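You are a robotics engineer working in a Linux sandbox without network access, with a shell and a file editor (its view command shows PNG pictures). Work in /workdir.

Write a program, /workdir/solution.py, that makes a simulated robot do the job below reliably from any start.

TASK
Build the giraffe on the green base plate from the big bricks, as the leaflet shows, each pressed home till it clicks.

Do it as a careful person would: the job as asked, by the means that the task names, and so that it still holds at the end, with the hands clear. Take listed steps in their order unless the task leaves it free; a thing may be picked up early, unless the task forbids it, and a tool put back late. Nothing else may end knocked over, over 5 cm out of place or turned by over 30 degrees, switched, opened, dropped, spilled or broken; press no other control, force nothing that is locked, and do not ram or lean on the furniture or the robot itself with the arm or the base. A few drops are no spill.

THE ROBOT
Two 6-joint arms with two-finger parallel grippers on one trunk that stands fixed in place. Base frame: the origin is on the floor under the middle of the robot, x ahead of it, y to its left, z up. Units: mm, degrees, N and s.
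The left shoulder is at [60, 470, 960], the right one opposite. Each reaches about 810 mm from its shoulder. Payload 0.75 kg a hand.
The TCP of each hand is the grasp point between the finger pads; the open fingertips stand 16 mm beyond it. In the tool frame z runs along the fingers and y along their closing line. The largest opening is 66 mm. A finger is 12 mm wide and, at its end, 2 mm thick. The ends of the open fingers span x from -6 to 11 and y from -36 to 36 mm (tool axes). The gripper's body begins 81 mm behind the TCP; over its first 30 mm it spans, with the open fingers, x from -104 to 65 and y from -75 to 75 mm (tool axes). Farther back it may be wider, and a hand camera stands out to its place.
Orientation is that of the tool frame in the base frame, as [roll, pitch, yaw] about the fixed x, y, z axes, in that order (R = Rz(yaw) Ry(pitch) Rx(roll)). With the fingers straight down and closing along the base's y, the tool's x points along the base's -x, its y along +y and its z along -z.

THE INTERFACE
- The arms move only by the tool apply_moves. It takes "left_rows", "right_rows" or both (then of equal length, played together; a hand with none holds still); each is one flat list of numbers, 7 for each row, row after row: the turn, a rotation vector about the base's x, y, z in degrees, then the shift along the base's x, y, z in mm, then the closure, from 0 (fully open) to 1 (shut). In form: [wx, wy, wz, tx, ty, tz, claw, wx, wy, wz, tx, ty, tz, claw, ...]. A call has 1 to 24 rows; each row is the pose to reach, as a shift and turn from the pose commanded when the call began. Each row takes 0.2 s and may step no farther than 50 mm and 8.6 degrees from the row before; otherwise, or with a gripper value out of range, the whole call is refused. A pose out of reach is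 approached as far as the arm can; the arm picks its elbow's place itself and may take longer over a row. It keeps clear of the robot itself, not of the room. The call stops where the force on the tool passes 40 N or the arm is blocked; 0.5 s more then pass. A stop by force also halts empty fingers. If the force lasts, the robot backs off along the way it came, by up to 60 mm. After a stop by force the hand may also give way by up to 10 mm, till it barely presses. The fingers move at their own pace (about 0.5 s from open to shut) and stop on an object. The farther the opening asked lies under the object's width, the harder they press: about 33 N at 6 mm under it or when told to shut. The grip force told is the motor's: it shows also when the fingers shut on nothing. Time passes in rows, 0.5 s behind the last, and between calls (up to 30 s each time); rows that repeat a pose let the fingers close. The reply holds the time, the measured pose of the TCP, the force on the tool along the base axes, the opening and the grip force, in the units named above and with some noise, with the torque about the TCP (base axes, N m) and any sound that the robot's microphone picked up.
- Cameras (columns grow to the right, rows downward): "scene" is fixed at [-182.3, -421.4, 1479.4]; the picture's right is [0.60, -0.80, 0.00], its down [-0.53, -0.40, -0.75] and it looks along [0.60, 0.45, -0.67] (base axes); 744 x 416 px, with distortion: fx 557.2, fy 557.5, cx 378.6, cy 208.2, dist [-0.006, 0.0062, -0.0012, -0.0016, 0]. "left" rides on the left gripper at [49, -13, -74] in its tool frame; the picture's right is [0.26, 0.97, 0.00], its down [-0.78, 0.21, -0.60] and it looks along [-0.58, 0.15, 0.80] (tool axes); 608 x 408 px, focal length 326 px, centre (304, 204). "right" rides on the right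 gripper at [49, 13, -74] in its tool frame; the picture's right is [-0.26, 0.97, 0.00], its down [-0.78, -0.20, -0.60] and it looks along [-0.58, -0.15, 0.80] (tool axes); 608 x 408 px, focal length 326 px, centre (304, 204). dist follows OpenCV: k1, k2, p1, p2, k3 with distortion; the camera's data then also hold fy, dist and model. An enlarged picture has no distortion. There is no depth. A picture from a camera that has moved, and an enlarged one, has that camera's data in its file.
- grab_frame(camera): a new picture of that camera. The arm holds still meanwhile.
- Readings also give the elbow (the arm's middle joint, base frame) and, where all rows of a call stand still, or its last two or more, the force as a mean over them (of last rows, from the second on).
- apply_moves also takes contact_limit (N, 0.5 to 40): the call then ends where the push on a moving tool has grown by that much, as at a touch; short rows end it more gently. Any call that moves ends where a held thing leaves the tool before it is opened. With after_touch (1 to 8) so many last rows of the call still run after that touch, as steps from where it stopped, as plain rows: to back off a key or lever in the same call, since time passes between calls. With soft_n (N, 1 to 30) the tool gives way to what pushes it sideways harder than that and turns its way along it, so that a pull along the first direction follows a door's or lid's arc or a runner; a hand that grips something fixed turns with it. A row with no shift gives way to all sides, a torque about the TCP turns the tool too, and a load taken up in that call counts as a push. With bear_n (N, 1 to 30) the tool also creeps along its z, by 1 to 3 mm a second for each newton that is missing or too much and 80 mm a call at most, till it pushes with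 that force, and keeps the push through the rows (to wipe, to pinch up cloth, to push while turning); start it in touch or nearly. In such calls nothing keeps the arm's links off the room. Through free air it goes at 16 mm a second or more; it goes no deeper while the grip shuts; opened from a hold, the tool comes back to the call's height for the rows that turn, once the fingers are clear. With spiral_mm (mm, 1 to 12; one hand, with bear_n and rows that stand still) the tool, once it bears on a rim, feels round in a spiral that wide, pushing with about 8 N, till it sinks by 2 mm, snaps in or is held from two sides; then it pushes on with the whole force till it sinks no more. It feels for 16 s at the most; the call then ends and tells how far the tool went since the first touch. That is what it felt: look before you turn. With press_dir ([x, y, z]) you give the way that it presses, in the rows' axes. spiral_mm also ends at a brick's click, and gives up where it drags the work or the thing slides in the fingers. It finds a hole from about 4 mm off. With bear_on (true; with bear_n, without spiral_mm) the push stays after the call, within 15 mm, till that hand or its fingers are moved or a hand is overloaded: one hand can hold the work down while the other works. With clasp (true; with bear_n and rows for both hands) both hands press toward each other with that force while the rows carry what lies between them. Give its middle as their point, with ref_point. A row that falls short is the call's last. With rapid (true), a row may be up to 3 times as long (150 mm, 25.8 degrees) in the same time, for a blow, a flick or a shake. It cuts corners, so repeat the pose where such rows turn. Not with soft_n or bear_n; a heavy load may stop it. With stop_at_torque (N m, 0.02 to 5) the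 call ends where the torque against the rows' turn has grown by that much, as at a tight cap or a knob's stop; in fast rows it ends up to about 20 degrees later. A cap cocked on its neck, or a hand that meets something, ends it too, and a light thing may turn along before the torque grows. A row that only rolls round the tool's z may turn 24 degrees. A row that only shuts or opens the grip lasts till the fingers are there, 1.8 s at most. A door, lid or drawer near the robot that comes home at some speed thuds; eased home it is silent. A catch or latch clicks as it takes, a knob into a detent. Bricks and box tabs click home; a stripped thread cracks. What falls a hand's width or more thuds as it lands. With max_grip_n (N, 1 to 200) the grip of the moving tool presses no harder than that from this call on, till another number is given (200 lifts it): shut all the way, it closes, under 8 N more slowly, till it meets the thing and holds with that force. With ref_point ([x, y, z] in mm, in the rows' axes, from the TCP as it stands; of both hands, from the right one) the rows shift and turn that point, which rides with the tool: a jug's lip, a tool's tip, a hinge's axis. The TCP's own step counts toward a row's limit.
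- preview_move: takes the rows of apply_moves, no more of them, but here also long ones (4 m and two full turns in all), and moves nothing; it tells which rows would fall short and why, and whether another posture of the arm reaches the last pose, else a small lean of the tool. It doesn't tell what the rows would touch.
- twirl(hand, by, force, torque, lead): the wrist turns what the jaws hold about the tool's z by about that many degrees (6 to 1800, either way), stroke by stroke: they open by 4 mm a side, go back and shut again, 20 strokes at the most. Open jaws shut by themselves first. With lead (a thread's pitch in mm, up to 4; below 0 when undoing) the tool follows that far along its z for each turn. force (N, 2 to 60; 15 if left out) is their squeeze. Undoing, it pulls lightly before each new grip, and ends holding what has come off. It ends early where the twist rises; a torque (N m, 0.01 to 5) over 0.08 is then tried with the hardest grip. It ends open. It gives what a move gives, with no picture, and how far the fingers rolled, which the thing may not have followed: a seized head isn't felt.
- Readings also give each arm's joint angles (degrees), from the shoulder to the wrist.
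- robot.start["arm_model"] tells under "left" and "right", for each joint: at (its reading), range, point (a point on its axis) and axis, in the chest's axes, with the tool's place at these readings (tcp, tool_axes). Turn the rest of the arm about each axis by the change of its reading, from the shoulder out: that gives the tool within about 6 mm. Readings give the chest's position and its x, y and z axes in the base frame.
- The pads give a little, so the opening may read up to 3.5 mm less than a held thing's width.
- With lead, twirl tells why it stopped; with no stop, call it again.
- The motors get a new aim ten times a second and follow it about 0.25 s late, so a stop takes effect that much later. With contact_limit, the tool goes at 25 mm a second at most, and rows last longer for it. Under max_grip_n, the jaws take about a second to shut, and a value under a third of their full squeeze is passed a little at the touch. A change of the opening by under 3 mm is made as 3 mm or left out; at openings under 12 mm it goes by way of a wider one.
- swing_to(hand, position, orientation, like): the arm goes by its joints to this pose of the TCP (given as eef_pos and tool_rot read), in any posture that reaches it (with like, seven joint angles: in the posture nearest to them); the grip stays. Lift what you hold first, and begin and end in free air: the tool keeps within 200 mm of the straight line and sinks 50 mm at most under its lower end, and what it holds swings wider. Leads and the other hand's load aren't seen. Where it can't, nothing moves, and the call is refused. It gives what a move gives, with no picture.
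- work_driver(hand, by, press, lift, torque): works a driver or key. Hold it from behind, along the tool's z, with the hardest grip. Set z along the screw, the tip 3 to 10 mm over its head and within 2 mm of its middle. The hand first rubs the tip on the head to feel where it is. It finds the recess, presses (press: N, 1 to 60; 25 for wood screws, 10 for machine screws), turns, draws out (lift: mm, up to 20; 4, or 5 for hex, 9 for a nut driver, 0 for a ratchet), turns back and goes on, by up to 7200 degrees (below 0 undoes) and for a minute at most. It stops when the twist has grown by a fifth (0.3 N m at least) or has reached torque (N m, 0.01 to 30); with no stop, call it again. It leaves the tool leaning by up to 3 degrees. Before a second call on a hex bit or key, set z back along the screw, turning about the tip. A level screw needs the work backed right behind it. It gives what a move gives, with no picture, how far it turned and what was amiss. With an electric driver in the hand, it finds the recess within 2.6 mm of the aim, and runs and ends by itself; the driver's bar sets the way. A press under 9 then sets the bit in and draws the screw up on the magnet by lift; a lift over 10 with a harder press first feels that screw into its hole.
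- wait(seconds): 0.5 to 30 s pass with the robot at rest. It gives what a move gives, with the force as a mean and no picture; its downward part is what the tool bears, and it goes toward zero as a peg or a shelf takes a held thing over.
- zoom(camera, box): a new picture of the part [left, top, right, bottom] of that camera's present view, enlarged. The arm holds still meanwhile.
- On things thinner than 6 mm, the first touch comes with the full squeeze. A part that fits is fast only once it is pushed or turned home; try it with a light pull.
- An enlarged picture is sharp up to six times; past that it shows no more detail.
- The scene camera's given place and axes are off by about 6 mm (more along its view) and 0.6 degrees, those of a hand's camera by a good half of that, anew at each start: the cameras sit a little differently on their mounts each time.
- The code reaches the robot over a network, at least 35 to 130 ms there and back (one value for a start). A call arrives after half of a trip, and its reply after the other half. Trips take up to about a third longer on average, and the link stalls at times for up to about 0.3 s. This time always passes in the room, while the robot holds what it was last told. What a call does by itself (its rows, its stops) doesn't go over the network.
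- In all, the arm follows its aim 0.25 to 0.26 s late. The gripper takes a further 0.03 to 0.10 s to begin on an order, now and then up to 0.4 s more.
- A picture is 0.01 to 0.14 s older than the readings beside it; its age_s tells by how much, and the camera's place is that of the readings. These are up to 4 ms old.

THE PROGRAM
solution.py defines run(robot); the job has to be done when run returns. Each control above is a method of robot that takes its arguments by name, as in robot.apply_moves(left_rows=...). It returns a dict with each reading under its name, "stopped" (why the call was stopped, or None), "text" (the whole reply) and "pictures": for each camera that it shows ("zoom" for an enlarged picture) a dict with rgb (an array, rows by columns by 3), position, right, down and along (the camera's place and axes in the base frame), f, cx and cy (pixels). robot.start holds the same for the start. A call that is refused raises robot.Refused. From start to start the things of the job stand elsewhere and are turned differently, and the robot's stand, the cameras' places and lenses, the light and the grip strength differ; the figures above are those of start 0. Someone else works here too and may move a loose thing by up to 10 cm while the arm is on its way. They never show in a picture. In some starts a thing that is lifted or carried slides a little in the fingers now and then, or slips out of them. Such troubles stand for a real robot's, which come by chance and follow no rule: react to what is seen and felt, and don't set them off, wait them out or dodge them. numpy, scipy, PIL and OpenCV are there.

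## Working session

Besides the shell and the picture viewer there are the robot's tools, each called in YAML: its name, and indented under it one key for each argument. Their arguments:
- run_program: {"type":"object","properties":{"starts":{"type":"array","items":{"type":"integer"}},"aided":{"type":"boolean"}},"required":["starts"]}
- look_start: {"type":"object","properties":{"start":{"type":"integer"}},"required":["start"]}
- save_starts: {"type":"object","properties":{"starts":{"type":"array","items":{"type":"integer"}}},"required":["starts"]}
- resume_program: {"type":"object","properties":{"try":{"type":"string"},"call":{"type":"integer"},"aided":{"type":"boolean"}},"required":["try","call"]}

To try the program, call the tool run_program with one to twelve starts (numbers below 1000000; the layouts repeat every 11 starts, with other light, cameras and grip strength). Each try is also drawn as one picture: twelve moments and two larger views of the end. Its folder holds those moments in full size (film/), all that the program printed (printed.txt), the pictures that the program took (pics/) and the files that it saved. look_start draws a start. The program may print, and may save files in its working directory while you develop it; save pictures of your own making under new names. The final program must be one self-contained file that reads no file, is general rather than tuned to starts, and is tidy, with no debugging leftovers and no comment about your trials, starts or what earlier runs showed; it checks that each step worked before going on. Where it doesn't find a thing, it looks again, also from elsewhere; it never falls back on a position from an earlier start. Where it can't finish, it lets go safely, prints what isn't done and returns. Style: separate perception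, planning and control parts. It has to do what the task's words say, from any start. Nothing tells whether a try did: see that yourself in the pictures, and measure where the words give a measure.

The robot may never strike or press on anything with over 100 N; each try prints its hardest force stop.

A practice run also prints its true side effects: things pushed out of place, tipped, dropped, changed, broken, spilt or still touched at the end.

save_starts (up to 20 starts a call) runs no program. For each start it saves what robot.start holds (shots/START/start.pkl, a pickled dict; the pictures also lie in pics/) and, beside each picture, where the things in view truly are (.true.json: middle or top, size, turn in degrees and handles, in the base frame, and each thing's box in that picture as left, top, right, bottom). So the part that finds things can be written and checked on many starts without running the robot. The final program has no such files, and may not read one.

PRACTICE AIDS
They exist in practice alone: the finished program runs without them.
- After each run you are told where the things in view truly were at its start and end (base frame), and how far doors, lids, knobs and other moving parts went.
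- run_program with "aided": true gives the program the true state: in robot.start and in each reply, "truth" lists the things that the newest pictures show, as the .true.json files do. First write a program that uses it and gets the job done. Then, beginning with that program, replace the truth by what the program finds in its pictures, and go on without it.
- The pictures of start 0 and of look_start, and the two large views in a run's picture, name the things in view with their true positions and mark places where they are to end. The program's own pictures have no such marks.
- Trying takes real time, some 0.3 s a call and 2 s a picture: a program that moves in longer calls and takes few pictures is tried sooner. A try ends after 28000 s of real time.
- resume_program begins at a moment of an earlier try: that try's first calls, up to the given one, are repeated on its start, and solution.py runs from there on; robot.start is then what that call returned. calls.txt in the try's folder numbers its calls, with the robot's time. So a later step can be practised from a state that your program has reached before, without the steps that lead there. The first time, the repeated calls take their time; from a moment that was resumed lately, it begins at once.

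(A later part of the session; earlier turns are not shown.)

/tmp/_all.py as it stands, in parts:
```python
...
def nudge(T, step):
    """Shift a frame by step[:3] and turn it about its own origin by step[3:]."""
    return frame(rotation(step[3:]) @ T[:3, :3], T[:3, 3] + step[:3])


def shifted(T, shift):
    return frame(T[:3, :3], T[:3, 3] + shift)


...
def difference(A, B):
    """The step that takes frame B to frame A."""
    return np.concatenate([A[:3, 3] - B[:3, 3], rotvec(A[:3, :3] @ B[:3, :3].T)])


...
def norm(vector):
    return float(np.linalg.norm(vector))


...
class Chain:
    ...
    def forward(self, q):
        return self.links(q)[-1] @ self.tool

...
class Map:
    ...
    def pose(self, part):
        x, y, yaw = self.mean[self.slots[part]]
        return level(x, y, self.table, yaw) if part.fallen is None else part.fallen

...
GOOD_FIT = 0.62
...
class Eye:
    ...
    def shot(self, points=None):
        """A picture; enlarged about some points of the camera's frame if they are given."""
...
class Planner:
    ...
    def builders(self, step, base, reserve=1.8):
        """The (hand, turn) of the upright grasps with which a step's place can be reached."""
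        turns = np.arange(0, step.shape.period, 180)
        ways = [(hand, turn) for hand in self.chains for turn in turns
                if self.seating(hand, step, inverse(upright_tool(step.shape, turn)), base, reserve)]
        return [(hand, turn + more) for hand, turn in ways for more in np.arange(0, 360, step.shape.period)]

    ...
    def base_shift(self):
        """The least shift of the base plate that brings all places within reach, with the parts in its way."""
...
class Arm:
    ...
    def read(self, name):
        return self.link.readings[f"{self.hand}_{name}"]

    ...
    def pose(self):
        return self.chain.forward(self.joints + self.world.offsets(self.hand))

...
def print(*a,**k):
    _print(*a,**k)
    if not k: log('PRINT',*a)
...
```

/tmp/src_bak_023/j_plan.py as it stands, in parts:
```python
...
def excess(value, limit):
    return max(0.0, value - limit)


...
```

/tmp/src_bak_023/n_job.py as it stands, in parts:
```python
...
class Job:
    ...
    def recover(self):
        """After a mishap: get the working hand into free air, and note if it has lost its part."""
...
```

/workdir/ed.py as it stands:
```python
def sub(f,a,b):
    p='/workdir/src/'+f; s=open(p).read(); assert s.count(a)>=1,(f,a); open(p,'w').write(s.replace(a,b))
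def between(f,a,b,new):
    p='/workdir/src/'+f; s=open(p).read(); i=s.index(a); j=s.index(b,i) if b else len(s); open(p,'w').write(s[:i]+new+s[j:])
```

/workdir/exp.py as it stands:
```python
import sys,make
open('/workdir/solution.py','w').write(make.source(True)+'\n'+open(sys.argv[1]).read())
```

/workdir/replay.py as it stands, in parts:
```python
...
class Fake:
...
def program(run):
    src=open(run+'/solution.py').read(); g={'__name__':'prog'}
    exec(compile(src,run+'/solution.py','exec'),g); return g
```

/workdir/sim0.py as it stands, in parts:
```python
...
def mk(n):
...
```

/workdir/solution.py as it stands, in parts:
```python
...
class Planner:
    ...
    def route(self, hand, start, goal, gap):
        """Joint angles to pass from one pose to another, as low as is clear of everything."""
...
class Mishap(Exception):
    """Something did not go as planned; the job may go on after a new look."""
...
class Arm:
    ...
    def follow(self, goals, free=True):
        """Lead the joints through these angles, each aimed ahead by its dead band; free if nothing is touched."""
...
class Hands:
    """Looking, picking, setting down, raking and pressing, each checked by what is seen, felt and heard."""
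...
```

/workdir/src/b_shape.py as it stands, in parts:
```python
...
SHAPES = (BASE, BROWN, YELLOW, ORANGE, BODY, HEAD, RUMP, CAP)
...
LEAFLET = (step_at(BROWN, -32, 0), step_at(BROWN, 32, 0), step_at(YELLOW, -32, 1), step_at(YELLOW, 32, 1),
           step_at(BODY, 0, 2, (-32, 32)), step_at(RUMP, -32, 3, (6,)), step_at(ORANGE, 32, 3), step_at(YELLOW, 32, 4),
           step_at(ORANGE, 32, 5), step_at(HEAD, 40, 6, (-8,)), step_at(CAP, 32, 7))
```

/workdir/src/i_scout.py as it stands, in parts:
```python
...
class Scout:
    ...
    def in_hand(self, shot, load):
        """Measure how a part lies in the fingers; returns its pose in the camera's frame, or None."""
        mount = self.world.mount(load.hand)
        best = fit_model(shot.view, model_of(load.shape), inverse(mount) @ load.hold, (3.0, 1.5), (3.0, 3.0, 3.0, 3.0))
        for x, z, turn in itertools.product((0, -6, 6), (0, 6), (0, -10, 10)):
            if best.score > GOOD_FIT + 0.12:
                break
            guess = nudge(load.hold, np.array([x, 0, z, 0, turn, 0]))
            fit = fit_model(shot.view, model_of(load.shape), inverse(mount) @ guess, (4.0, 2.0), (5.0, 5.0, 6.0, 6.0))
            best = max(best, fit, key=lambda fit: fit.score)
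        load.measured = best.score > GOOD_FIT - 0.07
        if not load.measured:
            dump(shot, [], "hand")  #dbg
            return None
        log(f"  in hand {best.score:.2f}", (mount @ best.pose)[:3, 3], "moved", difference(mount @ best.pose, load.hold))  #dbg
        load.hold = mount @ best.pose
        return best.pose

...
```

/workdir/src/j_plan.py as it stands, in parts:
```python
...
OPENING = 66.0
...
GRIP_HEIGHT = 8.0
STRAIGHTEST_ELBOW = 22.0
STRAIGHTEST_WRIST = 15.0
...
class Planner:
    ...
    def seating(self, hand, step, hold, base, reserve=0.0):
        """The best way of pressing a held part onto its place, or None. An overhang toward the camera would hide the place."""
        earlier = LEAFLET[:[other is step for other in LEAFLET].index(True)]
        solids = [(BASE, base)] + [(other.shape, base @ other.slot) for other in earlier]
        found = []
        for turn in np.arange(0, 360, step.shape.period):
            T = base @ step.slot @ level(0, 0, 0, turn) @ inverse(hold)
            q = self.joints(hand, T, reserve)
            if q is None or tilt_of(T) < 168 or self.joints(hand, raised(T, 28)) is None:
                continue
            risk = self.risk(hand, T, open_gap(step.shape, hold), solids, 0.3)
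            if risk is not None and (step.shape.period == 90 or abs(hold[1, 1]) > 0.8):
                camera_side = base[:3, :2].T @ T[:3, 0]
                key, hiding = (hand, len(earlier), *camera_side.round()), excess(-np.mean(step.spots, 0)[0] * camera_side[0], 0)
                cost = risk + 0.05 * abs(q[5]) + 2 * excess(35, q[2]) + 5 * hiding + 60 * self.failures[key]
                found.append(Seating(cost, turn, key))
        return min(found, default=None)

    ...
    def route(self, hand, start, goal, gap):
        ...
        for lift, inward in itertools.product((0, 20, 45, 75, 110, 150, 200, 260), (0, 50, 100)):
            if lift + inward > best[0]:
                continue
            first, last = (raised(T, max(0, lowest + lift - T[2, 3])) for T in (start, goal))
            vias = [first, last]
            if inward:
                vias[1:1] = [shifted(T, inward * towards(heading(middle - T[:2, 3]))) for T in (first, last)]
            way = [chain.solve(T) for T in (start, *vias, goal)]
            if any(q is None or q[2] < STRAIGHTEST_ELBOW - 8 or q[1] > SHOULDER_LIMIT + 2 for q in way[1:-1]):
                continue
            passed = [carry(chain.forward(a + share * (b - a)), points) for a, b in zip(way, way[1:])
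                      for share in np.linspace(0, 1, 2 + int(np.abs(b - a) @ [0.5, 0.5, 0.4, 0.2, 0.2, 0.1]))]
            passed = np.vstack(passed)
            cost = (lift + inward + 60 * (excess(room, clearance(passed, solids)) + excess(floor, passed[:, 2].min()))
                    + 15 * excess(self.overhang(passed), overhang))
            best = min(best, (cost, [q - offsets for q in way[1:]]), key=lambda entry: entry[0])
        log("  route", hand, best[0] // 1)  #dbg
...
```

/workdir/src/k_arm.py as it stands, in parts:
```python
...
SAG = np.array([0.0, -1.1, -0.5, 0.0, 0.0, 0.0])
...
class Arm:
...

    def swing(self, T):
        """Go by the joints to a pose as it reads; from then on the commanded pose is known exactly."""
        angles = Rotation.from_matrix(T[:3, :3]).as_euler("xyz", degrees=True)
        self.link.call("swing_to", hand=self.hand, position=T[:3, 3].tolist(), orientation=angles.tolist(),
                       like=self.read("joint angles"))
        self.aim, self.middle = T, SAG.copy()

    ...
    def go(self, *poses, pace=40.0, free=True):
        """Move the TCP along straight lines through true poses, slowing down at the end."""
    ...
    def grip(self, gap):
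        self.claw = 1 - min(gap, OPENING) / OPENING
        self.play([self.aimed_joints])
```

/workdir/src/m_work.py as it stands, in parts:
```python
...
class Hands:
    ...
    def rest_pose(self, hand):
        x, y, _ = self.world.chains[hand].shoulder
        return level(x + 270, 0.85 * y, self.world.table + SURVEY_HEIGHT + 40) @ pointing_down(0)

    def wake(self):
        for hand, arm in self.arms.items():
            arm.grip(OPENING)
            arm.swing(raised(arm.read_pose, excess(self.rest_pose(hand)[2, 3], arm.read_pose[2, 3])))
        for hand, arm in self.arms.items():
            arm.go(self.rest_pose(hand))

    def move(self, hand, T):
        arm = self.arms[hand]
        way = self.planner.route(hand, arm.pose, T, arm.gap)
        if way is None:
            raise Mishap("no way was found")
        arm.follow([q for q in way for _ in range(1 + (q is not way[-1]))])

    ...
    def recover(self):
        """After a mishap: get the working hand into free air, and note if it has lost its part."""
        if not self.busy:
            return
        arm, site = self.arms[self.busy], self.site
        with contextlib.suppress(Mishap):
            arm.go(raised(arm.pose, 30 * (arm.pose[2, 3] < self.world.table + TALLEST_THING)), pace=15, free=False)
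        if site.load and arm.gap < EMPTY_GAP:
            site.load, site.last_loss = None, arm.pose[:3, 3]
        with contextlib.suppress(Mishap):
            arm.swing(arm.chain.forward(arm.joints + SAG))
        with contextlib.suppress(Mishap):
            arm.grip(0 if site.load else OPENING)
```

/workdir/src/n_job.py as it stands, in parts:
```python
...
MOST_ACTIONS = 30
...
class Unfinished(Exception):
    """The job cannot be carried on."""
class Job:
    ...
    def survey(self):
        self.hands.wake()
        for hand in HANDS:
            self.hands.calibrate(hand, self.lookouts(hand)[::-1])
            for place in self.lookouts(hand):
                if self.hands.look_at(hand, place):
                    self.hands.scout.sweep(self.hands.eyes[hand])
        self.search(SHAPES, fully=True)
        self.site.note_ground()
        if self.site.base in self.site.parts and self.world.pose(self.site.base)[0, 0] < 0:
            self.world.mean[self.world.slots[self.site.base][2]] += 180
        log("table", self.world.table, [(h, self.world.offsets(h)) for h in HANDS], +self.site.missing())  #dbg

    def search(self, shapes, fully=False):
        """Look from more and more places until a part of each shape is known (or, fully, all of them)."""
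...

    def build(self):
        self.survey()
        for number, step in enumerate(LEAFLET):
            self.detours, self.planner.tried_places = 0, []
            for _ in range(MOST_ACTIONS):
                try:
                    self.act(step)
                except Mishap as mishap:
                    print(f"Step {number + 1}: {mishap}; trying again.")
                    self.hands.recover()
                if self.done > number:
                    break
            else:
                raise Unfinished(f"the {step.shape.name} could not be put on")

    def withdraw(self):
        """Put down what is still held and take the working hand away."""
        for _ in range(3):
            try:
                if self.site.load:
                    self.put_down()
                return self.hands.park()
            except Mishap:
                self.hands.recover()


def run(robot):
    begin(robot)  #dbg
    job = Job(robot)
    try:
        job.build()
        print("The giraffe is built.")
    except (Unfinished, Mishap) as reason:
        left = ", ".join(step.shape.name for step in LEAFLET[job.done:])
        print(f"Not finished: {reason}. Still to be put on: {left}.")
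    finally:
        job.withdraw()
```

```bash
cd /workdir && cat src/c_fit.py; cat replay.py load.py | head -80
```

```text
# ---------------------------------------------------------------- perception: pictures and model fits

GAMMA = 2.8


class View:
    """One picture with its pinhole model; poses given to it are in the camera's frame."""

    def __init__(self, picture):
        self.rgb = np.asarray(picture["rgb"])
        self.height, self.width = self.rgb.shape[:2]
        self.f = float(picture["f"])
        self.centre = np.array([picture["cx"], picture["cy"]], float) - 0.5
        u, _, vt = np.linalg.svd(np.array([picture["right"], picture["down"], picture["along"]], float).T)
        self.told = frame(u @ vt, picture["position"])
        self.blocked = np.zeros((self.height, self.width), bool)
        self._levels = {}

    def project(self, points):
        return points[..., :2] / np.maximum(points[..., 2:], 1.0) * self.f + self.centre

    def rays(self, pixels):
        flat = (np.asarray(pixels, float) - self.centre) / self.f
        return np.concatenate([flat, np.ones(flat.shape[:-1] + (1,))], -1)

    def layer(self, blur):
        """Smoothed picture in linear light, the edge directions (doubled angle) and the noise of the values' roots."""
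        blur = max(0.7, round(blur * 4) / 4)
        if blur not in self._levels:
            values = self.rgb.astype(np.float32) + 12
            light, roots = (cv2.GaussianBlur(values ** power, (0, 0), blur) for power in (GAMMA, 0.5))
            gx, gy = (cv2.Sobel(roots, cv2.CV_32F, *order, ksize=3, scale=0.125) for order in ((1, 0), (0, 1)))
            xx, yy, xy = (gx * gx).sum(2), (gy * gy).sum(2), (gx * gy).sum(2)
            noise = max(math.sqrt(np.percentile((xx + yy)[::3, ::3], 40)), 0.025 / blur)
            power = xx + yy + (3 * noise) ** 2
            self._levels[blur] = light, np.dstack([(xx - yy) / power, 2 * xy / power]), noise
        return self._levels[blur]


class Model:
    """Parts fixed to each other, as (shape, pose) pairs in a common frame."""

    def __init__(self, parts):
        self.parts = list(parts)
        self.points = np.vstack([carry(T, s.points) for s, T in self.parts])
        self.tangents = np.vstack([s.tangents @ T[:3, :3].T for s, T in self.parts])
        self.groups = np.concatenate([s.groups + 1000 * i for i, (s, _) in enumerate(self.parts)])
        self.on_ring = np.concatenate([s.on_ring for s, _ in self.parts])

    def visible(self, view, pose, others=()):
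        """Indices of the edge points in sight; others are (shape, pose in the camera) that may hide some."""
        seen = carry(pose, self.points)
        pixels = view.project(seen)
        keep = np.nonzero((seen[:, 2] > 15) & (pixels > 3).all(1)
                          & (pixels < [view.width - 4, view.height - 4]).all(1))[0]
        keep = keep[~view.blocked[pixels[keep, 1].astype(int), pixels[keep, 0].astype(int)]]
        for shape, T, margin in [(s, pose @ T, -0.04) for s, T in self.parts] + [(s, T, 0.8) for s, T in others]:
            back = inverse(T)
            keep = keep[~shape.hides(carry(back, seen[keep]), back[:3, 3], margin)]
        return keep


@functools.lru_cache(None)
def model_of(shape):
    return Model([(shape, np.eye(4))])


class Trace:
    """The visible edge points of a model as they fall into a picture."""

    def __init__(self, view, model, pose, index):
        self.view, self.index, self.pose = view, index, pose
        self.points = carry(pose, model.points[index])
        self.pixels = view.project(self.points)
        along = view.project(self.points + 0.1 * model.tangents[index] @ pose[:3, :3].T) - self.pixels
        self.along = along / (np.linalg.norm(along, axis=1, keepdims=True) + 1e-9)
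        self.across = self.along[:, ::-1] * [-1, 1]
        self.doubled = np.c_[self.across[:, 0] ** 2 - self.across[:, 1] ** 2, 2 * self.across.prod(1)]
        self.scale = view.f / np.median(self.points[:, 2])

    def jacobian(self, rows, directions):
        """Pixel motion of some points along given directions for a step of the pose."""
        points = self.points[rows]
        pull = np.c_[directions, -(directions * points[:, :2]).sum(1) / points[:, 2]] * self.view.f / points[:, 2:]
        return np.c_[pull, np.radians(np.cross(points - self.pose[:3, 3], pull))]

    def agreement(self, blur, rows=slice(None), shifts=None):
        """How well the picture's edges run along the model's, for each point (and pixel shift)."""
        field = self.view.layer(blur)[1]
        grid = self.pixels[rows, None] + (np.zeros((1, 1, 2)) if shifts is None else shifts)
        return (sample(field, grid) * self.doubled[rows, None]).sum(2)


def sample(image, grid):
    grid = grid.astype(np.float32)
    return cv2.remap(image, grid[..., 0], grid[..., 1], cv2.INTER_LINEAR, borderMode=cv2.BORDER_REPLICATE)


def robust_step(jacobian, offsets, weights, widths, prior, pulled):
    """Pose step that explains most offsets; prior is an information matrix about the step `pulled`."""
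    step = np.zeros(6)
    for width in widths:
        trust = weights / (1 + ((offsets - jacobian @ step) / width) ** 2) ** 2 / widths[-1] ** 2
        information = jacobian.T @ (jacobian * trust[:, None]) + prior
        step = np.linalg.solve(information, jacobian.T @ (trust * offsets) + prior @ pulled)
    return step, information


def match_groups(trace, model, span):
    """Shift each stud and each piece of edge by itself, up to span mm, onto the picture."""
    blur = max(0.7, 0.3 * trace.scale)
    count = int(np.clip(span * trace.scale / blur, 2, 14))
    steps = np.arange(-count, count + 1) * span * trace.scale / count
    square = np.stack(np.meshgrid(steps, steps), -1).reshape(-1, 2)
    groups = model.groups[trace.index]
    rows, directions, offsets, weights = [], [], [], []
    for group in np.unique(groups):
        members = np.nonzero(groups == group)[0]
        stud = model.on_ring[trace.index[members[0]]]
        if len(members) < (20 if stud else 5):
            continue
        middle = members[len(members) // 2]
        shifts = square if stud else steps[:, None] * trace.across[middle]
        score = trace.agreement(blur, members, shifts[None]).mean(0)
        nearness = 1 - 0.3 * (shifts ** 2).sum(1) / steps[-1] ** 2
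        best = np.argmax(score * nearness)
        close = (np.linalg.norm(shifts - shifts[best], axis=1) < 0.8 * trace.scale + steps[1] - steps[0])
        share = np.clip(score - 0.85 * score[best], 0, None) * close
        if score[best] < 0.2:
            continue
        shift = share @ shifts / share.sum()
        for direction in np.eye(2) if stud else [trace.across[middle]]:
            rows.append(members[np.argmax(trace.points[members] @ trace.pose[:3, 2])] if stud else middle)
            directions.append(direction)
            offsets.append(shift @ direction)
            weights.append(score[best] * (1.0 if stud else 0.6))
    if len(rows) < 4:
        return None
    return trace.jacobian(rows, np.array(directions)), np.array(offsets), np.array(weights)


def match_points(trace, span):
    """The nearest picture edge across each model point; only in linear light does blur leave an edge in its place."""
    light, _, noise = trace.view.layer(0.15 * trace.scale)
    count = max(2, round(span * trace.scale))
    steps = np.arange(-count - 2, count + 3)
    line = trace.pixels[:, None] + steps[None, :, None] * trace.across[:, None]
    profile = sum(sample(light, line + side * trace.scale * trace.along[:, None]) for side in (-0.4, 0, 0.4)) / 3
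    profile *= 0.5 / GAMMA * profile.mean(1, keepdims=True) ** (0.5 / GAMMA - 1)
    slope = np.linalg.norm(profile[:, 2:] - profile[:, :-2], axis=2) / 2
    before, here, after = slope[:, :-2], slope[:, 1:-1], slope[:, 2:]
    merit = np.where((here >= before) & (here > after), np.minimum(here, 8 * noise), 0)
    merit = merit * np.exp(-0.5 * (steps[2:-2] / (0.7 * count)) ** 2)
    pick = np.arange(len(merit)), merit.argmax(1)
    bend = np.minimum(before[pick] - 2 * here[pick] + after[pick], -1e-6)
    found = merit[pick] > 0
    offsets = np.where(found, steps[2:-2][pick[1]] + 0.5 * (before[pick] - after[pick]) / bend, 0)
    return offsets, found * np.clip((here[pick] / noise - 1) / 3, 0, 1)


def align(view, model, pose, leeway, others=(), span=7.5):
    """Slide a pose along the line of sight (by up to leeway) and across it, till the model as a whole matches best."""
    index = model.visible(view, pose, others)
    if len(index) < 25:
        return pose
    index = index[::1 + len(index) // 300]
    trace = Trace(view, model, pose, index)
    middle, blur = trace.points.mean(0), max(0.7, 0.35 * trace.scale)
    stride = 0.6 / np.linalg.norm(trace.points - middle, axis=1).max()
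    count = round(leeway / norm(middle) / stride)
    steps = np.arange(-span, span + 0.1, 0.625) * trace.scale
    shifts, best = np.stack(np.meshgrid(steps, steps), -1).reshape(-1, 2), (-1.0, pose)
    for share in stride * np.arange(-count, count + 1):
        trace = Trace(view, model, shifted(pose, share * middle), index)
        scores = trace.agreement(blur, shifts=shifts[None]).mean(0)
        if scores.max() > best[0]:
            best = scores.max(), shifted(trace.pose, np.append(shifts[scores.argmax()] / trace.scale, 0))
    return best[1]


Fit = collections.namedtuple("Fit", "pose score count information")
NO_FIT = Fit(None, 0.0, 0, None)


def fit_model(view, model, pose, spans=(2.5, 1.2), doubt=(5.0, 5.0, 3.0, 3.0), others=()):
    """Refine a pose in the camera's frame: first by whole studs and edges, then point by point.
    The doubts are those of the first guess: sideways, in height, in tilt and in turn."""
    axes = np.kron(np.eye(2), pose[:3, :3])
    prior = axes @ np.diag(np.repeat(1 / np.square(doubt), (2, 1, 2, 1))) @ axes.T
    first = pose
    for span, coarse in [(s, True) for s in spans] + [(s, False) for s in (0.8, 0.6, 0.5, 0.5)]:
        index = model.visible(view, pose, others)
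        if len(index) < 25:
            return NO_FIT
        trace = Trace(view, model, pose, index)
        if coarse:
            matches = match_groups(trace, model, span)
            if matches is None:
                return NO_FIT
            widths = np.geomspace(span, 0.4, 8) * trace.scale
        else:
            offsets, weights = match_points(trace, span)
            matches = trace.jacobian(slice(None), trace.across), offsets, 0.25 * weights
            widths = np.geomspace(0.5, 0.2, 4) * max(trace.scale, 2.5)
        step, information = robust_step(*matches, widths, prior, difference(first, pose))
        pose = nudge(pose, step)
    trace = Trace(view, model, pose, index)
    return Fit(pose, float(trace.agreement(0.2 * trace.scale).mean()), len(index), information)

# replays a recorded try through the program that made it
import pickle,glob,json,os,sys,numpy as np
from PIL import Image
class Done(BaseException): pass
def picture(path):
    d=json.load(open(path+'.json')); d=d.get('camera',d) if 'f' not in d else d
    d=dict(d); d['rgb']=np.array(Image.open(path+'.png').convert('RGB')); return d
class Fake:
    class Refused(Exception): pass
    def __init__(s,run,stop=10**9):
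        s.run=run; s.start,s.log=pickle.load(open(run+'/log.pkl','rb')); s.n=0; s.stop=stop
        s.pics=sorted(glob.glob(run+'/pics/*.png'),key=lambda f:int(os.path.basename(f).split('_')[0]))
        s.bynum=dict(zip([i+1 for i,e in enumerate(s.log) if e[0] in('grab_frame','zoom')],[f[:-4] for f in s.pics[3:]]))
    def __getattr__(s,name):
        def call(**kw):
            if s.n>=min(len(s.log),s.stop): raise Done
            nm,k,r=s.log[s.n]; s.n+=1
            assert nm==name,(s.n,nm,name)
            r=dict(r)
            if name in('grab_frame','zoom'):
                r['pictures']={('zoom' if name=='zoom' else kw['camera']):picture(s.bynum[s.n])}
            return r
        return call
def program(run):
    src=open(run+'/solution.py').read(); g={'__name__':'prog'}
    exec(compile(src,run+'/solution.py','exec'),g); return g
import make
_src=make.source(True); open('/tmp/_all.py','w').write(_src)
exec(compile(_src,'/tmp/_all.py','exec'))
```

```bash
cd /workdir && cat > t40.py <<'E'
import sys,replay,numpy as np,os
run='/workdir/runs/023_start33'
g=replay.program(run)
S=g['Scout']; orig=S.in_hand
def in_hand(self,shot,load):
    n=len(g['_D']['log'])
    if n in(164,171):
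        mount=self.world.mount(load.hand)
        f=g['fit_model'](shot.view,g['model_of'](load.shape),g['inverse'](mount)@load.hold,(3.0,1.5),(3.0,)*4)
        print(n,f.score,f.count,g['difference'](mount@f.pose,load.hold).round(2))
        for d in ([3,0,0,0,0,0],[6,0,0,0,0,0],[0,0,5,0,0,0],[0,0,0,0,10,0],[0,0,0,0,-10,0],[0,0,0,0,20,0],[8,0,0,0,0,0],[16,0,0,0,0,0],[-16,0,0,0,0,0],[-8,0,0,0,0,0],[0,0,10,0,0,0]):
            h=g['nudge'](load.hold,np.array(d,float))
            f=g['fit_model'](shot.view,g['model_of'](load.shape),g['inverse'](mount)@h,(3.0,1.5),(3.0,)*4)
            if f.pose is not None: print('   ',d,round(f.score,2),g['difference'](mount@f.pose,h).round(1))
    return orig(self,shot,load)
S.in_hand=in_hand
os.chdir('/tmp')
try: g['run'](replay.Fake(run,172))
except replay.Done: pass
except Exception as e: print(repr(e))
E
timeout 560 python t40.py; grep -h "in hand" runs/023_*/out.txt | awk '{print $4}' | sort | uniq -c | head -20
```

```text
164 0.6872334827336559 287 [ 0.04  0.17 -0.   -0.48  0.21 -0.03]
    [3, 0, 0, 0, 0, 0] 0.69 [-3.   0.2 -0.  -0.5  0.2 -0. ]
    [6, 0, 0, 0, 0, 0] 0.1 [ 1.2  0.8 -1.7 -2.7  0.3 -0.8]
    [0, 0, 5, 0, 0, 0] 0.69 [ 0.   0.2 -5.  -0.5  0.2 -0. ]
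    [0, 0, 0, 0, 10, 0] 0.26 [ 1.6  0.1 -1.3 -0.8 -0.7  0.1]
    [0, 0, 0, 0, -10, 0] 0.43 [-0.1  0.2 -0.7 -0.2  5.4 -0.1]
    [0, 0, 0, 0, 20, 0] 0.2 [ 3.9 -0.1 -4.1 -0.7 -1.5  0.1]
    [8, 0, 0, 0, 0, 0] 0.12 [-0.1  0.7 -1.9 -2.2  1.9 -0.2]
    [16, 0, 0, 0, 0, 0] 0.21 [ 1.  -0.4 -0.8  0.5  1.8 -0.2]
    [-16, 0, 0, 0, 0, 0] 0.21 [-1.5 -0.5  1.   0.9 -1.4  0.5]
    [-8, 0, 0, 0, 0, 0] 0.13 [ 0.4  0.5 -1.  -1.   0.9 -0.3]
    [0, 0, 10, 0, 0, 0] 0.31 [-1.9  0.4 -3.9 -0.3  1.8  0.2]
171 0.5470850181336805 286 [-0.05 -0.17 -0.11  0.59 -0.14  0.19]
    [3, 0, 0, 0, 0, 0] 0.55 [-3.  -0.2 -0.1  0.6 -0.1  0.2]
    [6, 0, 0, 0, 0, 0] 0.06 [-0.5  0.   0.5 -0.6 -1.8  0.3]
    [0, 0, 5, 0, 0, 0] 0.55 [-0.1 -0.2 -5.   0.6 -0.1  0.2]
    [0, 0, 0, 0, 10, 0] 0.2 [ 1.6 -0.2 -1.8  1.  -0.6  0.5]
    [0, 0, 0, 0, -10, 0] 0.54 [-0.  -0.1 -0.3  0.4  9.5  0.2]
    [0, 0, 0, 0, 20, 0] 0.17 [ 3.5 -0.2 -3.3  0.7 -1.4  0.5]
    [8, 0, 0, 0, 0, 0] 0.04 [-0.9  0.4 -1.2 -1.   0.7 -0.4]
    [16, 0, 0, 0, 0, 0] 0.17 [-0.   0.1  0.3 -0.5  0.2 -0. ]
    [-16, 0, 0, 0, 0, 0] 0.18 [-0.9 -0.  -0.2  0.4 -1.9 -0.3]
    [-8, 0, 0, 0, 0, 0] 0.17 [-2.   1.  -0.9  0.2  0.5 -0.6]
    [0, 0, 10, 0, 0, 0] 0.08 [ 0.3  0.4 -1.6 -0.3  0.2 -0.2]
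Step 2: the brown 2x2 brick lies oddly in the fingers; trying again.
      1 0.61
      5 0.62
      3 0.63
      2 0.64
      4 0.65
      5 0.66
      5 0.67
      2 0.68
      5 0.69
      8 0.70
     12 0.71
     10 0.72
     10 0.73
     11 0.74
     11 0.75
     17 0.76
     19 0.77
     29 0.78
     26 0.79
     32 0.80
```

```bash
cd /workdir && cat > t41.py <<'E'
import pickle,sys
st,log=pickle.load(open('runs/023_start36/log.pkl','rb'))
for i in range(308,321):
    n,k,r=log[i]; print(i+1,n,r['right_joint angles'],r['right_eef_pos'],r['right_tool_rot'])
print(st['arm_model']['right'])
E
python t41.py
```

```text
309 apply_moves [54.7, 35.0, 0.0, 90.3, 2.2, 55.0, -32.1] [323.3, -86.7, 798.5] [178.3, 0.7, -94.5]Traceback (most recent call last):
  File "/workdir/t41.py", line 4, in <module>
    n,k,r=log[i]; print(i+1,n,r['right_joint angles'],r['right_eef_pos'],r['right_tool_rot'])
                              ~^^^^^^^^^^^^^^^^^^^^^^
KeyError: 'right_joint angles'
```

```bash
cd /workdir && sed -i "s/n,k,r=log\[i\]; print/n,k,r=log[i]\n    if 'right_joint angles' in r: print/" t41.py && python t41.py
```

```text
309 apply_moves [54.7, 35.0, 0.0, 90.3, 2.2, 55.0, -32.1] [323.3, -86.7, 798.5] [178.3, 0.7, -94.5]
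311 apply_moves [54.0, 63.8, 0.0, 26.0, 1.8, 89.5, -19.2] [406.1, 18.0, 840.9] [178.5, 1.4, -106.8]
313 apply_moves [54.0, 66.5, 0.0, 23.2, 1.9, 89.0, -19.2] [409.1, 21.8, 826.5] [178.6, 1.8, -106.9]
314 apply_moves [53.9, 66.5, 0.0, 23.5, 1.8, 89.7, -19.2] [408.3, 18.2, 825.0] [178.3, 0.9, -107.0]
315 apply_moves [53.8, 66.4, 0.0, 23.9, 2.2, 89.0, -19.2] [408.8, 19.7, 824.7] [178.2, 1.4, -107.1]
316 apply_moves [53.8, 66.4, 0.0, 23.9, 2.2, 89.3, -19.2] [408.5, 18.9, 824.7] [178.1, 1.2, -107.1]
317 apply_moves [53.8, 65.7, 0.0, 25.3, 2.3, 88.2, -19.2] [408.9, 19.4, 824.5] [178.2, 1.6, -107.2]
319 apply_moves [53.7, 66.2, 0.0, 18.5, 2.3, 94.7, -19.2] [408.1, 18.2, 854.6] [178.1, 1.4, -106.9]
320 swing_to [53.7, 66.2, 0.0, 18.5, 2.3, 94.7, -19.2] [408.2, 18.3, 854.6] [178.1, 1.4, -106.9]
321 apply_moves [53.7, 66.2, 0.0, 18.5, 2.3, 94.7, -19.2] [408.2, 18.3, 854.5] [178.1, 1.4, -106.9]
{'at': [34.42, 11.87, 0.0, 80.57, 0.01, 88.82, 34.1], 'range': [[-175.0, 175.0], [-104.0, 70.0], [0.0, 0.0], [2.0, 178.0], [-175.0, 175.0], [-105.0, 126.0], [-175.0, 175.0]], 'point': [[60.0, -470.0, -48.0], [60.0, -470.0, 0.0], [60.0, -470.0, 0.0], [159.0, -402.2, 281.3], [323.8, -289.2, 272.8], [406.2, -232.7, 268.6], [404.3, -234.0, 163.8]], 'axis': [[0.0, 0.0, 1.0], [-0.5653, 0.8249, 0.0], [0.0, 0.0, 0.0], [-0.5653, 0.8249, 0.0], [0.8242, 0.5647, -0.0426], [-0.5653, 0.8249, 0.0002], [-0.0183, -0.0123, -0.9998]], 'slides': [False, False, False, False, False, False, False], 'tcp': [402.6, -235.2, 68.9], 'tool_axes': [[-0.9998, -0.0047, 0.0176], [-0.0049, 0.9999, -0.0122], [-0.0175, -0.0123, -0.9998]]}
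```

```bash
cd /workdir && cp -r src /tmp/src_bak_024 && cat sim0.py | head -50 && cat > e1.py <<'E'
from ed import *
sub('k_arm.py','''    def swing(self, T):
        """Go by the joints to a pose as it reads; from then on the commanded pose is known exactly."""
        angles = Rotation.from_matrix(T[:3, :3]).as_euler("xyz", degrees=True)
''','''    def anchor(self):
        """Command the pose at which the hand rests; from then on the commanded pose is known exactly."""
        T = self.chain.forward(self.joints + SAG)
        angles = Rotation.from_matrix(T[:3, :3]).as_euler("xyz", degrees=True)
''')
between('m_work.py','    def wake(self):','    def move(self','''    def wake(self):
        """Open both hands and bring them to their rest poses, rising early on the way."""
        for hand, arm in self.arms.items():
            arm.grip(OPENING)
            with contextlib.suppress(Mishap):
                arm.anchor()
            rest = self.rest_pose(hand)
            arm.go(nudge(arm.pose, difference(rest, arm.pose) * [0.3, 0.3, 1, 0.3, 0.3, 0.3]), rest)
        self.busy = None

''')
sub('m_work.py','arm.swing(arm.chain.forward(arm.joints + SAG))','arm.anchor()')
sub('i_scout.py','''        load.measured = best.score > GOOD_FIT - 0.07
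''','''        unmoved = load.measured and best.score > GOOD_FIT - 0.22 and norm(difference(mount @ best.pose, load.hold)) < 2
        load.measured = unmoved or best.score > GOOD_FIT - 0.07
''')
sub('j_plan.py','STRAIGHTEST_ELBOW = 22.0','STRAIGHTEST_ELBOW = 28.0')
sub('j_plan.py','2 * excess(35, q[2])','2 * excess(40, q[2])')
sub('j_plan.py','q[2] < STRAIGHTEST_ELBOW - 8','q[2] < STRAIGHTEST_ELBOW - 10')
E
python e1.py
```

```text
# a planner-only stand-in built from true places
import pickle,json,glob,time
exec(open('load.py').read())
def mk(n):
    S=pickle.load(open(f'/workdir/shots/{n}/start.pkl','rb'))
    class R: start=S; Refused=Exception
    job=Job(R); W=job.world; W.mean[0]=726.
    things={}
    for f in glob.glob(f'/workdir/shots/{n}/**/*.true.json',recursive=True):
        d=json.load(open(f)); d=d['things'] if isinstance(d,dict) else d
        for t in d: things[t['name'],tuple(t['centre'])]=t
    for t in things.values():
        sh=shape_of(t['name'])
        if sh is None: continue
        p=job.site.base if sh is BASE else Part(sh)
        W.put(p,level(*t['centre'][:2],0,t['yaw']+180*sh.sloped)); job.site.add(p)
    job.site.note_ground()
    if W.pose(job.site.base)[0,0]<0: W.mean[W.slots[job.site.base][2]]+=180
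    return job
```

```bash
cd /workdir && cat > e2.py <<'E'
from ed import *
between('n_job.py','    def build(self):','    def withdraw','''    def attempt(self, action, *arguments):
        """Carry out an action; after a mishap, get ready for another try and return False."""
        try:
            action(*arguments)
        except Mishap as mishap:
            print(f"Step {self.done + 1}: {mishap}.")
            self.hands.recover()
            return False
        return True

    def build(self):
        if not any(self.attempt(self.survey) for _ in range(3)):
            raise Unfinished("the table could not be surveyed")
        for number, step in enumerate(LEAFLET):
            self.detours, self.planner.tried_places = 0, []
            for _ in range(MOST_ACTIONS):
                self.attempt(self.act, step)
                if self.done > number:
                    break
            else:
                raise Unfinished(f"the {step.shape.name} could not be put on")

''')
between('n_job.py','    def withdraw(self):','def run(robot)','''    def withdraw(self):
        """Put down what is still held and take the working hand away."""
        for _ in range(3):
            if (not self.site.load or self.attempt(self.put_down)) and self.attempt(self.hands.park):
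                return


''')
sub('n_job.py','    except (Unfinished, Mishap) as reason:','    except Unfinished as reason:')
sub('n_job.py','''        self.search(SHAPES, fully=True)
''','''        self.site.last_loss = None
        self.search(SHAPES, fully=True)
''')
E
python e2.py && cat > t42.py <<'E'
exec(open('sim0.py').read())
import sys
for E in (22.,28.):
  STRAIGHTEST_ELBOW=E
  for n in range(11):
    job=mk(n); P=job.planner; W=job.world; base=W.pose(job.site.base)
    sh,way=P.base_shift()
    b=shifted(base,sh)
    print(E,n,base[:2,3].round(),sh[:2].round(),len(way),[''.join(sorted({h[0] for h,_ in P.builders(s,b)})) for s in LEAFLET],flush=True)
E
timeout 560 python t42.py
```

```text
22.0 0 [291.   4.] [0. 0.] 0 ['lr', 'lr', 'lr', 'lr', 'lr', 'lr', 'lr', 'lr', 'lr', 'lr', 'lr']
22.0 1 [294.  68.] [0. 0.] 0 ['lr', 'l', 'lr', 'l', 'lr', 'lr', 'l', 'l', 'l', 'l', 'l']
22.0 2 [406. 101.] [0. 0.] 0 ['l', 'l', 'l', 'l', 'l', 'l', 'l', 'l', 'l', 'l', 'l']
22.0 3 [423.  33.] [-10.  12.] 0 ['l', 'l', 'l', 'l', 'l', 'lr', 'l', 'l', 'l', 'l', 'l']
22.0 4 [440. 115.] [0. 0.] 0 ['l', 'l', 'l', 'l', 'l', 'l', 'l', 'l', 'l', 'l', 'l']
22.0 5 [520. -41.] [-61. -20.] 1 ['r', 'r', 'r', 'r', 'r', 'r', 'r', 'r', 'r', 'r', 'r']
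22.0 6 [402. 198.] [0. 0.] 0 ['l', 'l', 'l', 'l', 'l', 'l', 'l', 'l', 'l', 'l', 'l']
22.0 7 [459.  70.] [0. 0.] 0 ['l', 'l', 'l', 'l', 'l', 'l', 'l', 'l', 'l', 'l', 'l']
22.0 8 [450. 157.] [0. 0.] 0 ['l', 'l', 'l', 'l', 'l', 'l', 'l', 'l', 'l', 'l', 'l']
22.0 9 [457.  28.] [-27.  30.] 0 ['l', 'l', 'l', 'l', 'l', 'l', 'l', 'l', 'l', 'l', 'l']
22.0 10 [440.  30.] [-21.  24.] 0 ['l', 'l', 'l', 'l', 'l', 'l', 'l', 'l', 'l', 'l', 'l']
28.0 0 [291.   4.] [0. 0.] 0 ['lr', 'lr', 'lr', 'lr', 'lr', 'lr', 'lr', 'lr', 'lr', 'lr', 'lr']
28.0 1 [294.  68.] [0. 0.] 0 ['lr', 'l', 'lr', 'l', 'lr', 'lr', 'l', 'l', 'l', 'l', 'l']
28.0 2 [406. 101.] [0. 0.] 0 ['l', 'l', 'l', 'l', 'l', 'l', 'l', 'l', 'l', 'l', 'l']
28.0 3 [423.  33.] [-10.  12.] 0 ['l', 'l', 'l', 'l', 'l', 'l', 'l', 'l', 'l', 'l', 'l']
28.0 4 [440. 115.] [0. 0.] 0 ['l', 'l', 'l', 'l', 'l', 'l', 'l', 'l', 'l', 'l', 'l']
28.0 5 [520. -41.] [-61. -20.] 1 ['r', 'r', 'r', 'r', 'r', 'r', 'r', 'r', 'r', 'r', 'r']
28.0 6 [402. 198.] [0. 0.] 0 ['l', 'l', 'l', 'l', 'l', 'l', 'l', 'l', 'l', 'l', 'l']
28.0 7 [459.  70.] [0. 0.] 0 ['l', 'l', 'l', 'l', 'l', 'l', 'l', 'l', 'l', 'l', 'l']
28.0 8 [450. 157.] [0. 0.] 0 ['l', 'l', 'l', 'l', 'l', 'l', 'l', 'l', 'l', 'l', 'l']
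28.0 9 [457.  28.] [-27.  30.] 0 ['l', 'l', 'l', 'l', 'l', 'l', 'l', 'l', 'l', 'l', 'l']
28.0 10 [440.  30.] [-21.  24.] 0 ['l', 'l', 'l', 'l', 'l', 'l', 'l', 'l', 'l', 'l', 'l']
```

```bash
cd /workdir && cat > x_slip.py <<'E'
_move=Hands.move
_X={'rng':None,'carries':0,'at':None}
def _slipping_move(self,hand,T):
    arm=self.arms[hand]
    if _X['rng'] is None:
        _X['rng']=np.random.default_rng(int(abs(self.link.robot.start['left_eef_pos'][0]*1000+self.link.robot.start['right_eef_pos'][1]*10)))
        _X['at']=set(_X['rng'].choice(np.arange(1,13),2,replace=False).tolist())
    if self.site.load and self.site.load.hand==hand:
        _X['carries']+=1
        if _X['carries'] in _X['at']:
            way=self.planner.route(hand,arm.pose,T,arm.gap)
            qs=[arm.joints]+way
            L=np.cumsum([0]+[norm((arm.chain.forward(a)-arm.chain.forward(b))[:3,3])+1e-6 for a,b in zip(qs,qs[1:])])
            s=L[-1]*_X['rng'].uniform(0.1,1.0); i=int(np.searchsorted(L,s))
            q=qs[i-1]+(qs[i]-qs[i-1])*(s-L[i-1])/(L[i]-L[i-1])
            arm.follow(qs[1:i]+[q])
            print('INJECT drop',self.site.load.shape.name,'at',arm.pose[:3,3].round(),'of',round(s),round(L[-1]))
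            arm.grip(arm.gap+12); arm.grip(0)
            raise Mishap('held thing left the tool')
    _move(self,hand,T)
Hands.move=_slipping_move
E
python exp.py x_slip.py && python -c "import ast;ast.parse(open('/workdir/solution.py').read())"
```

```text
(no output)
```

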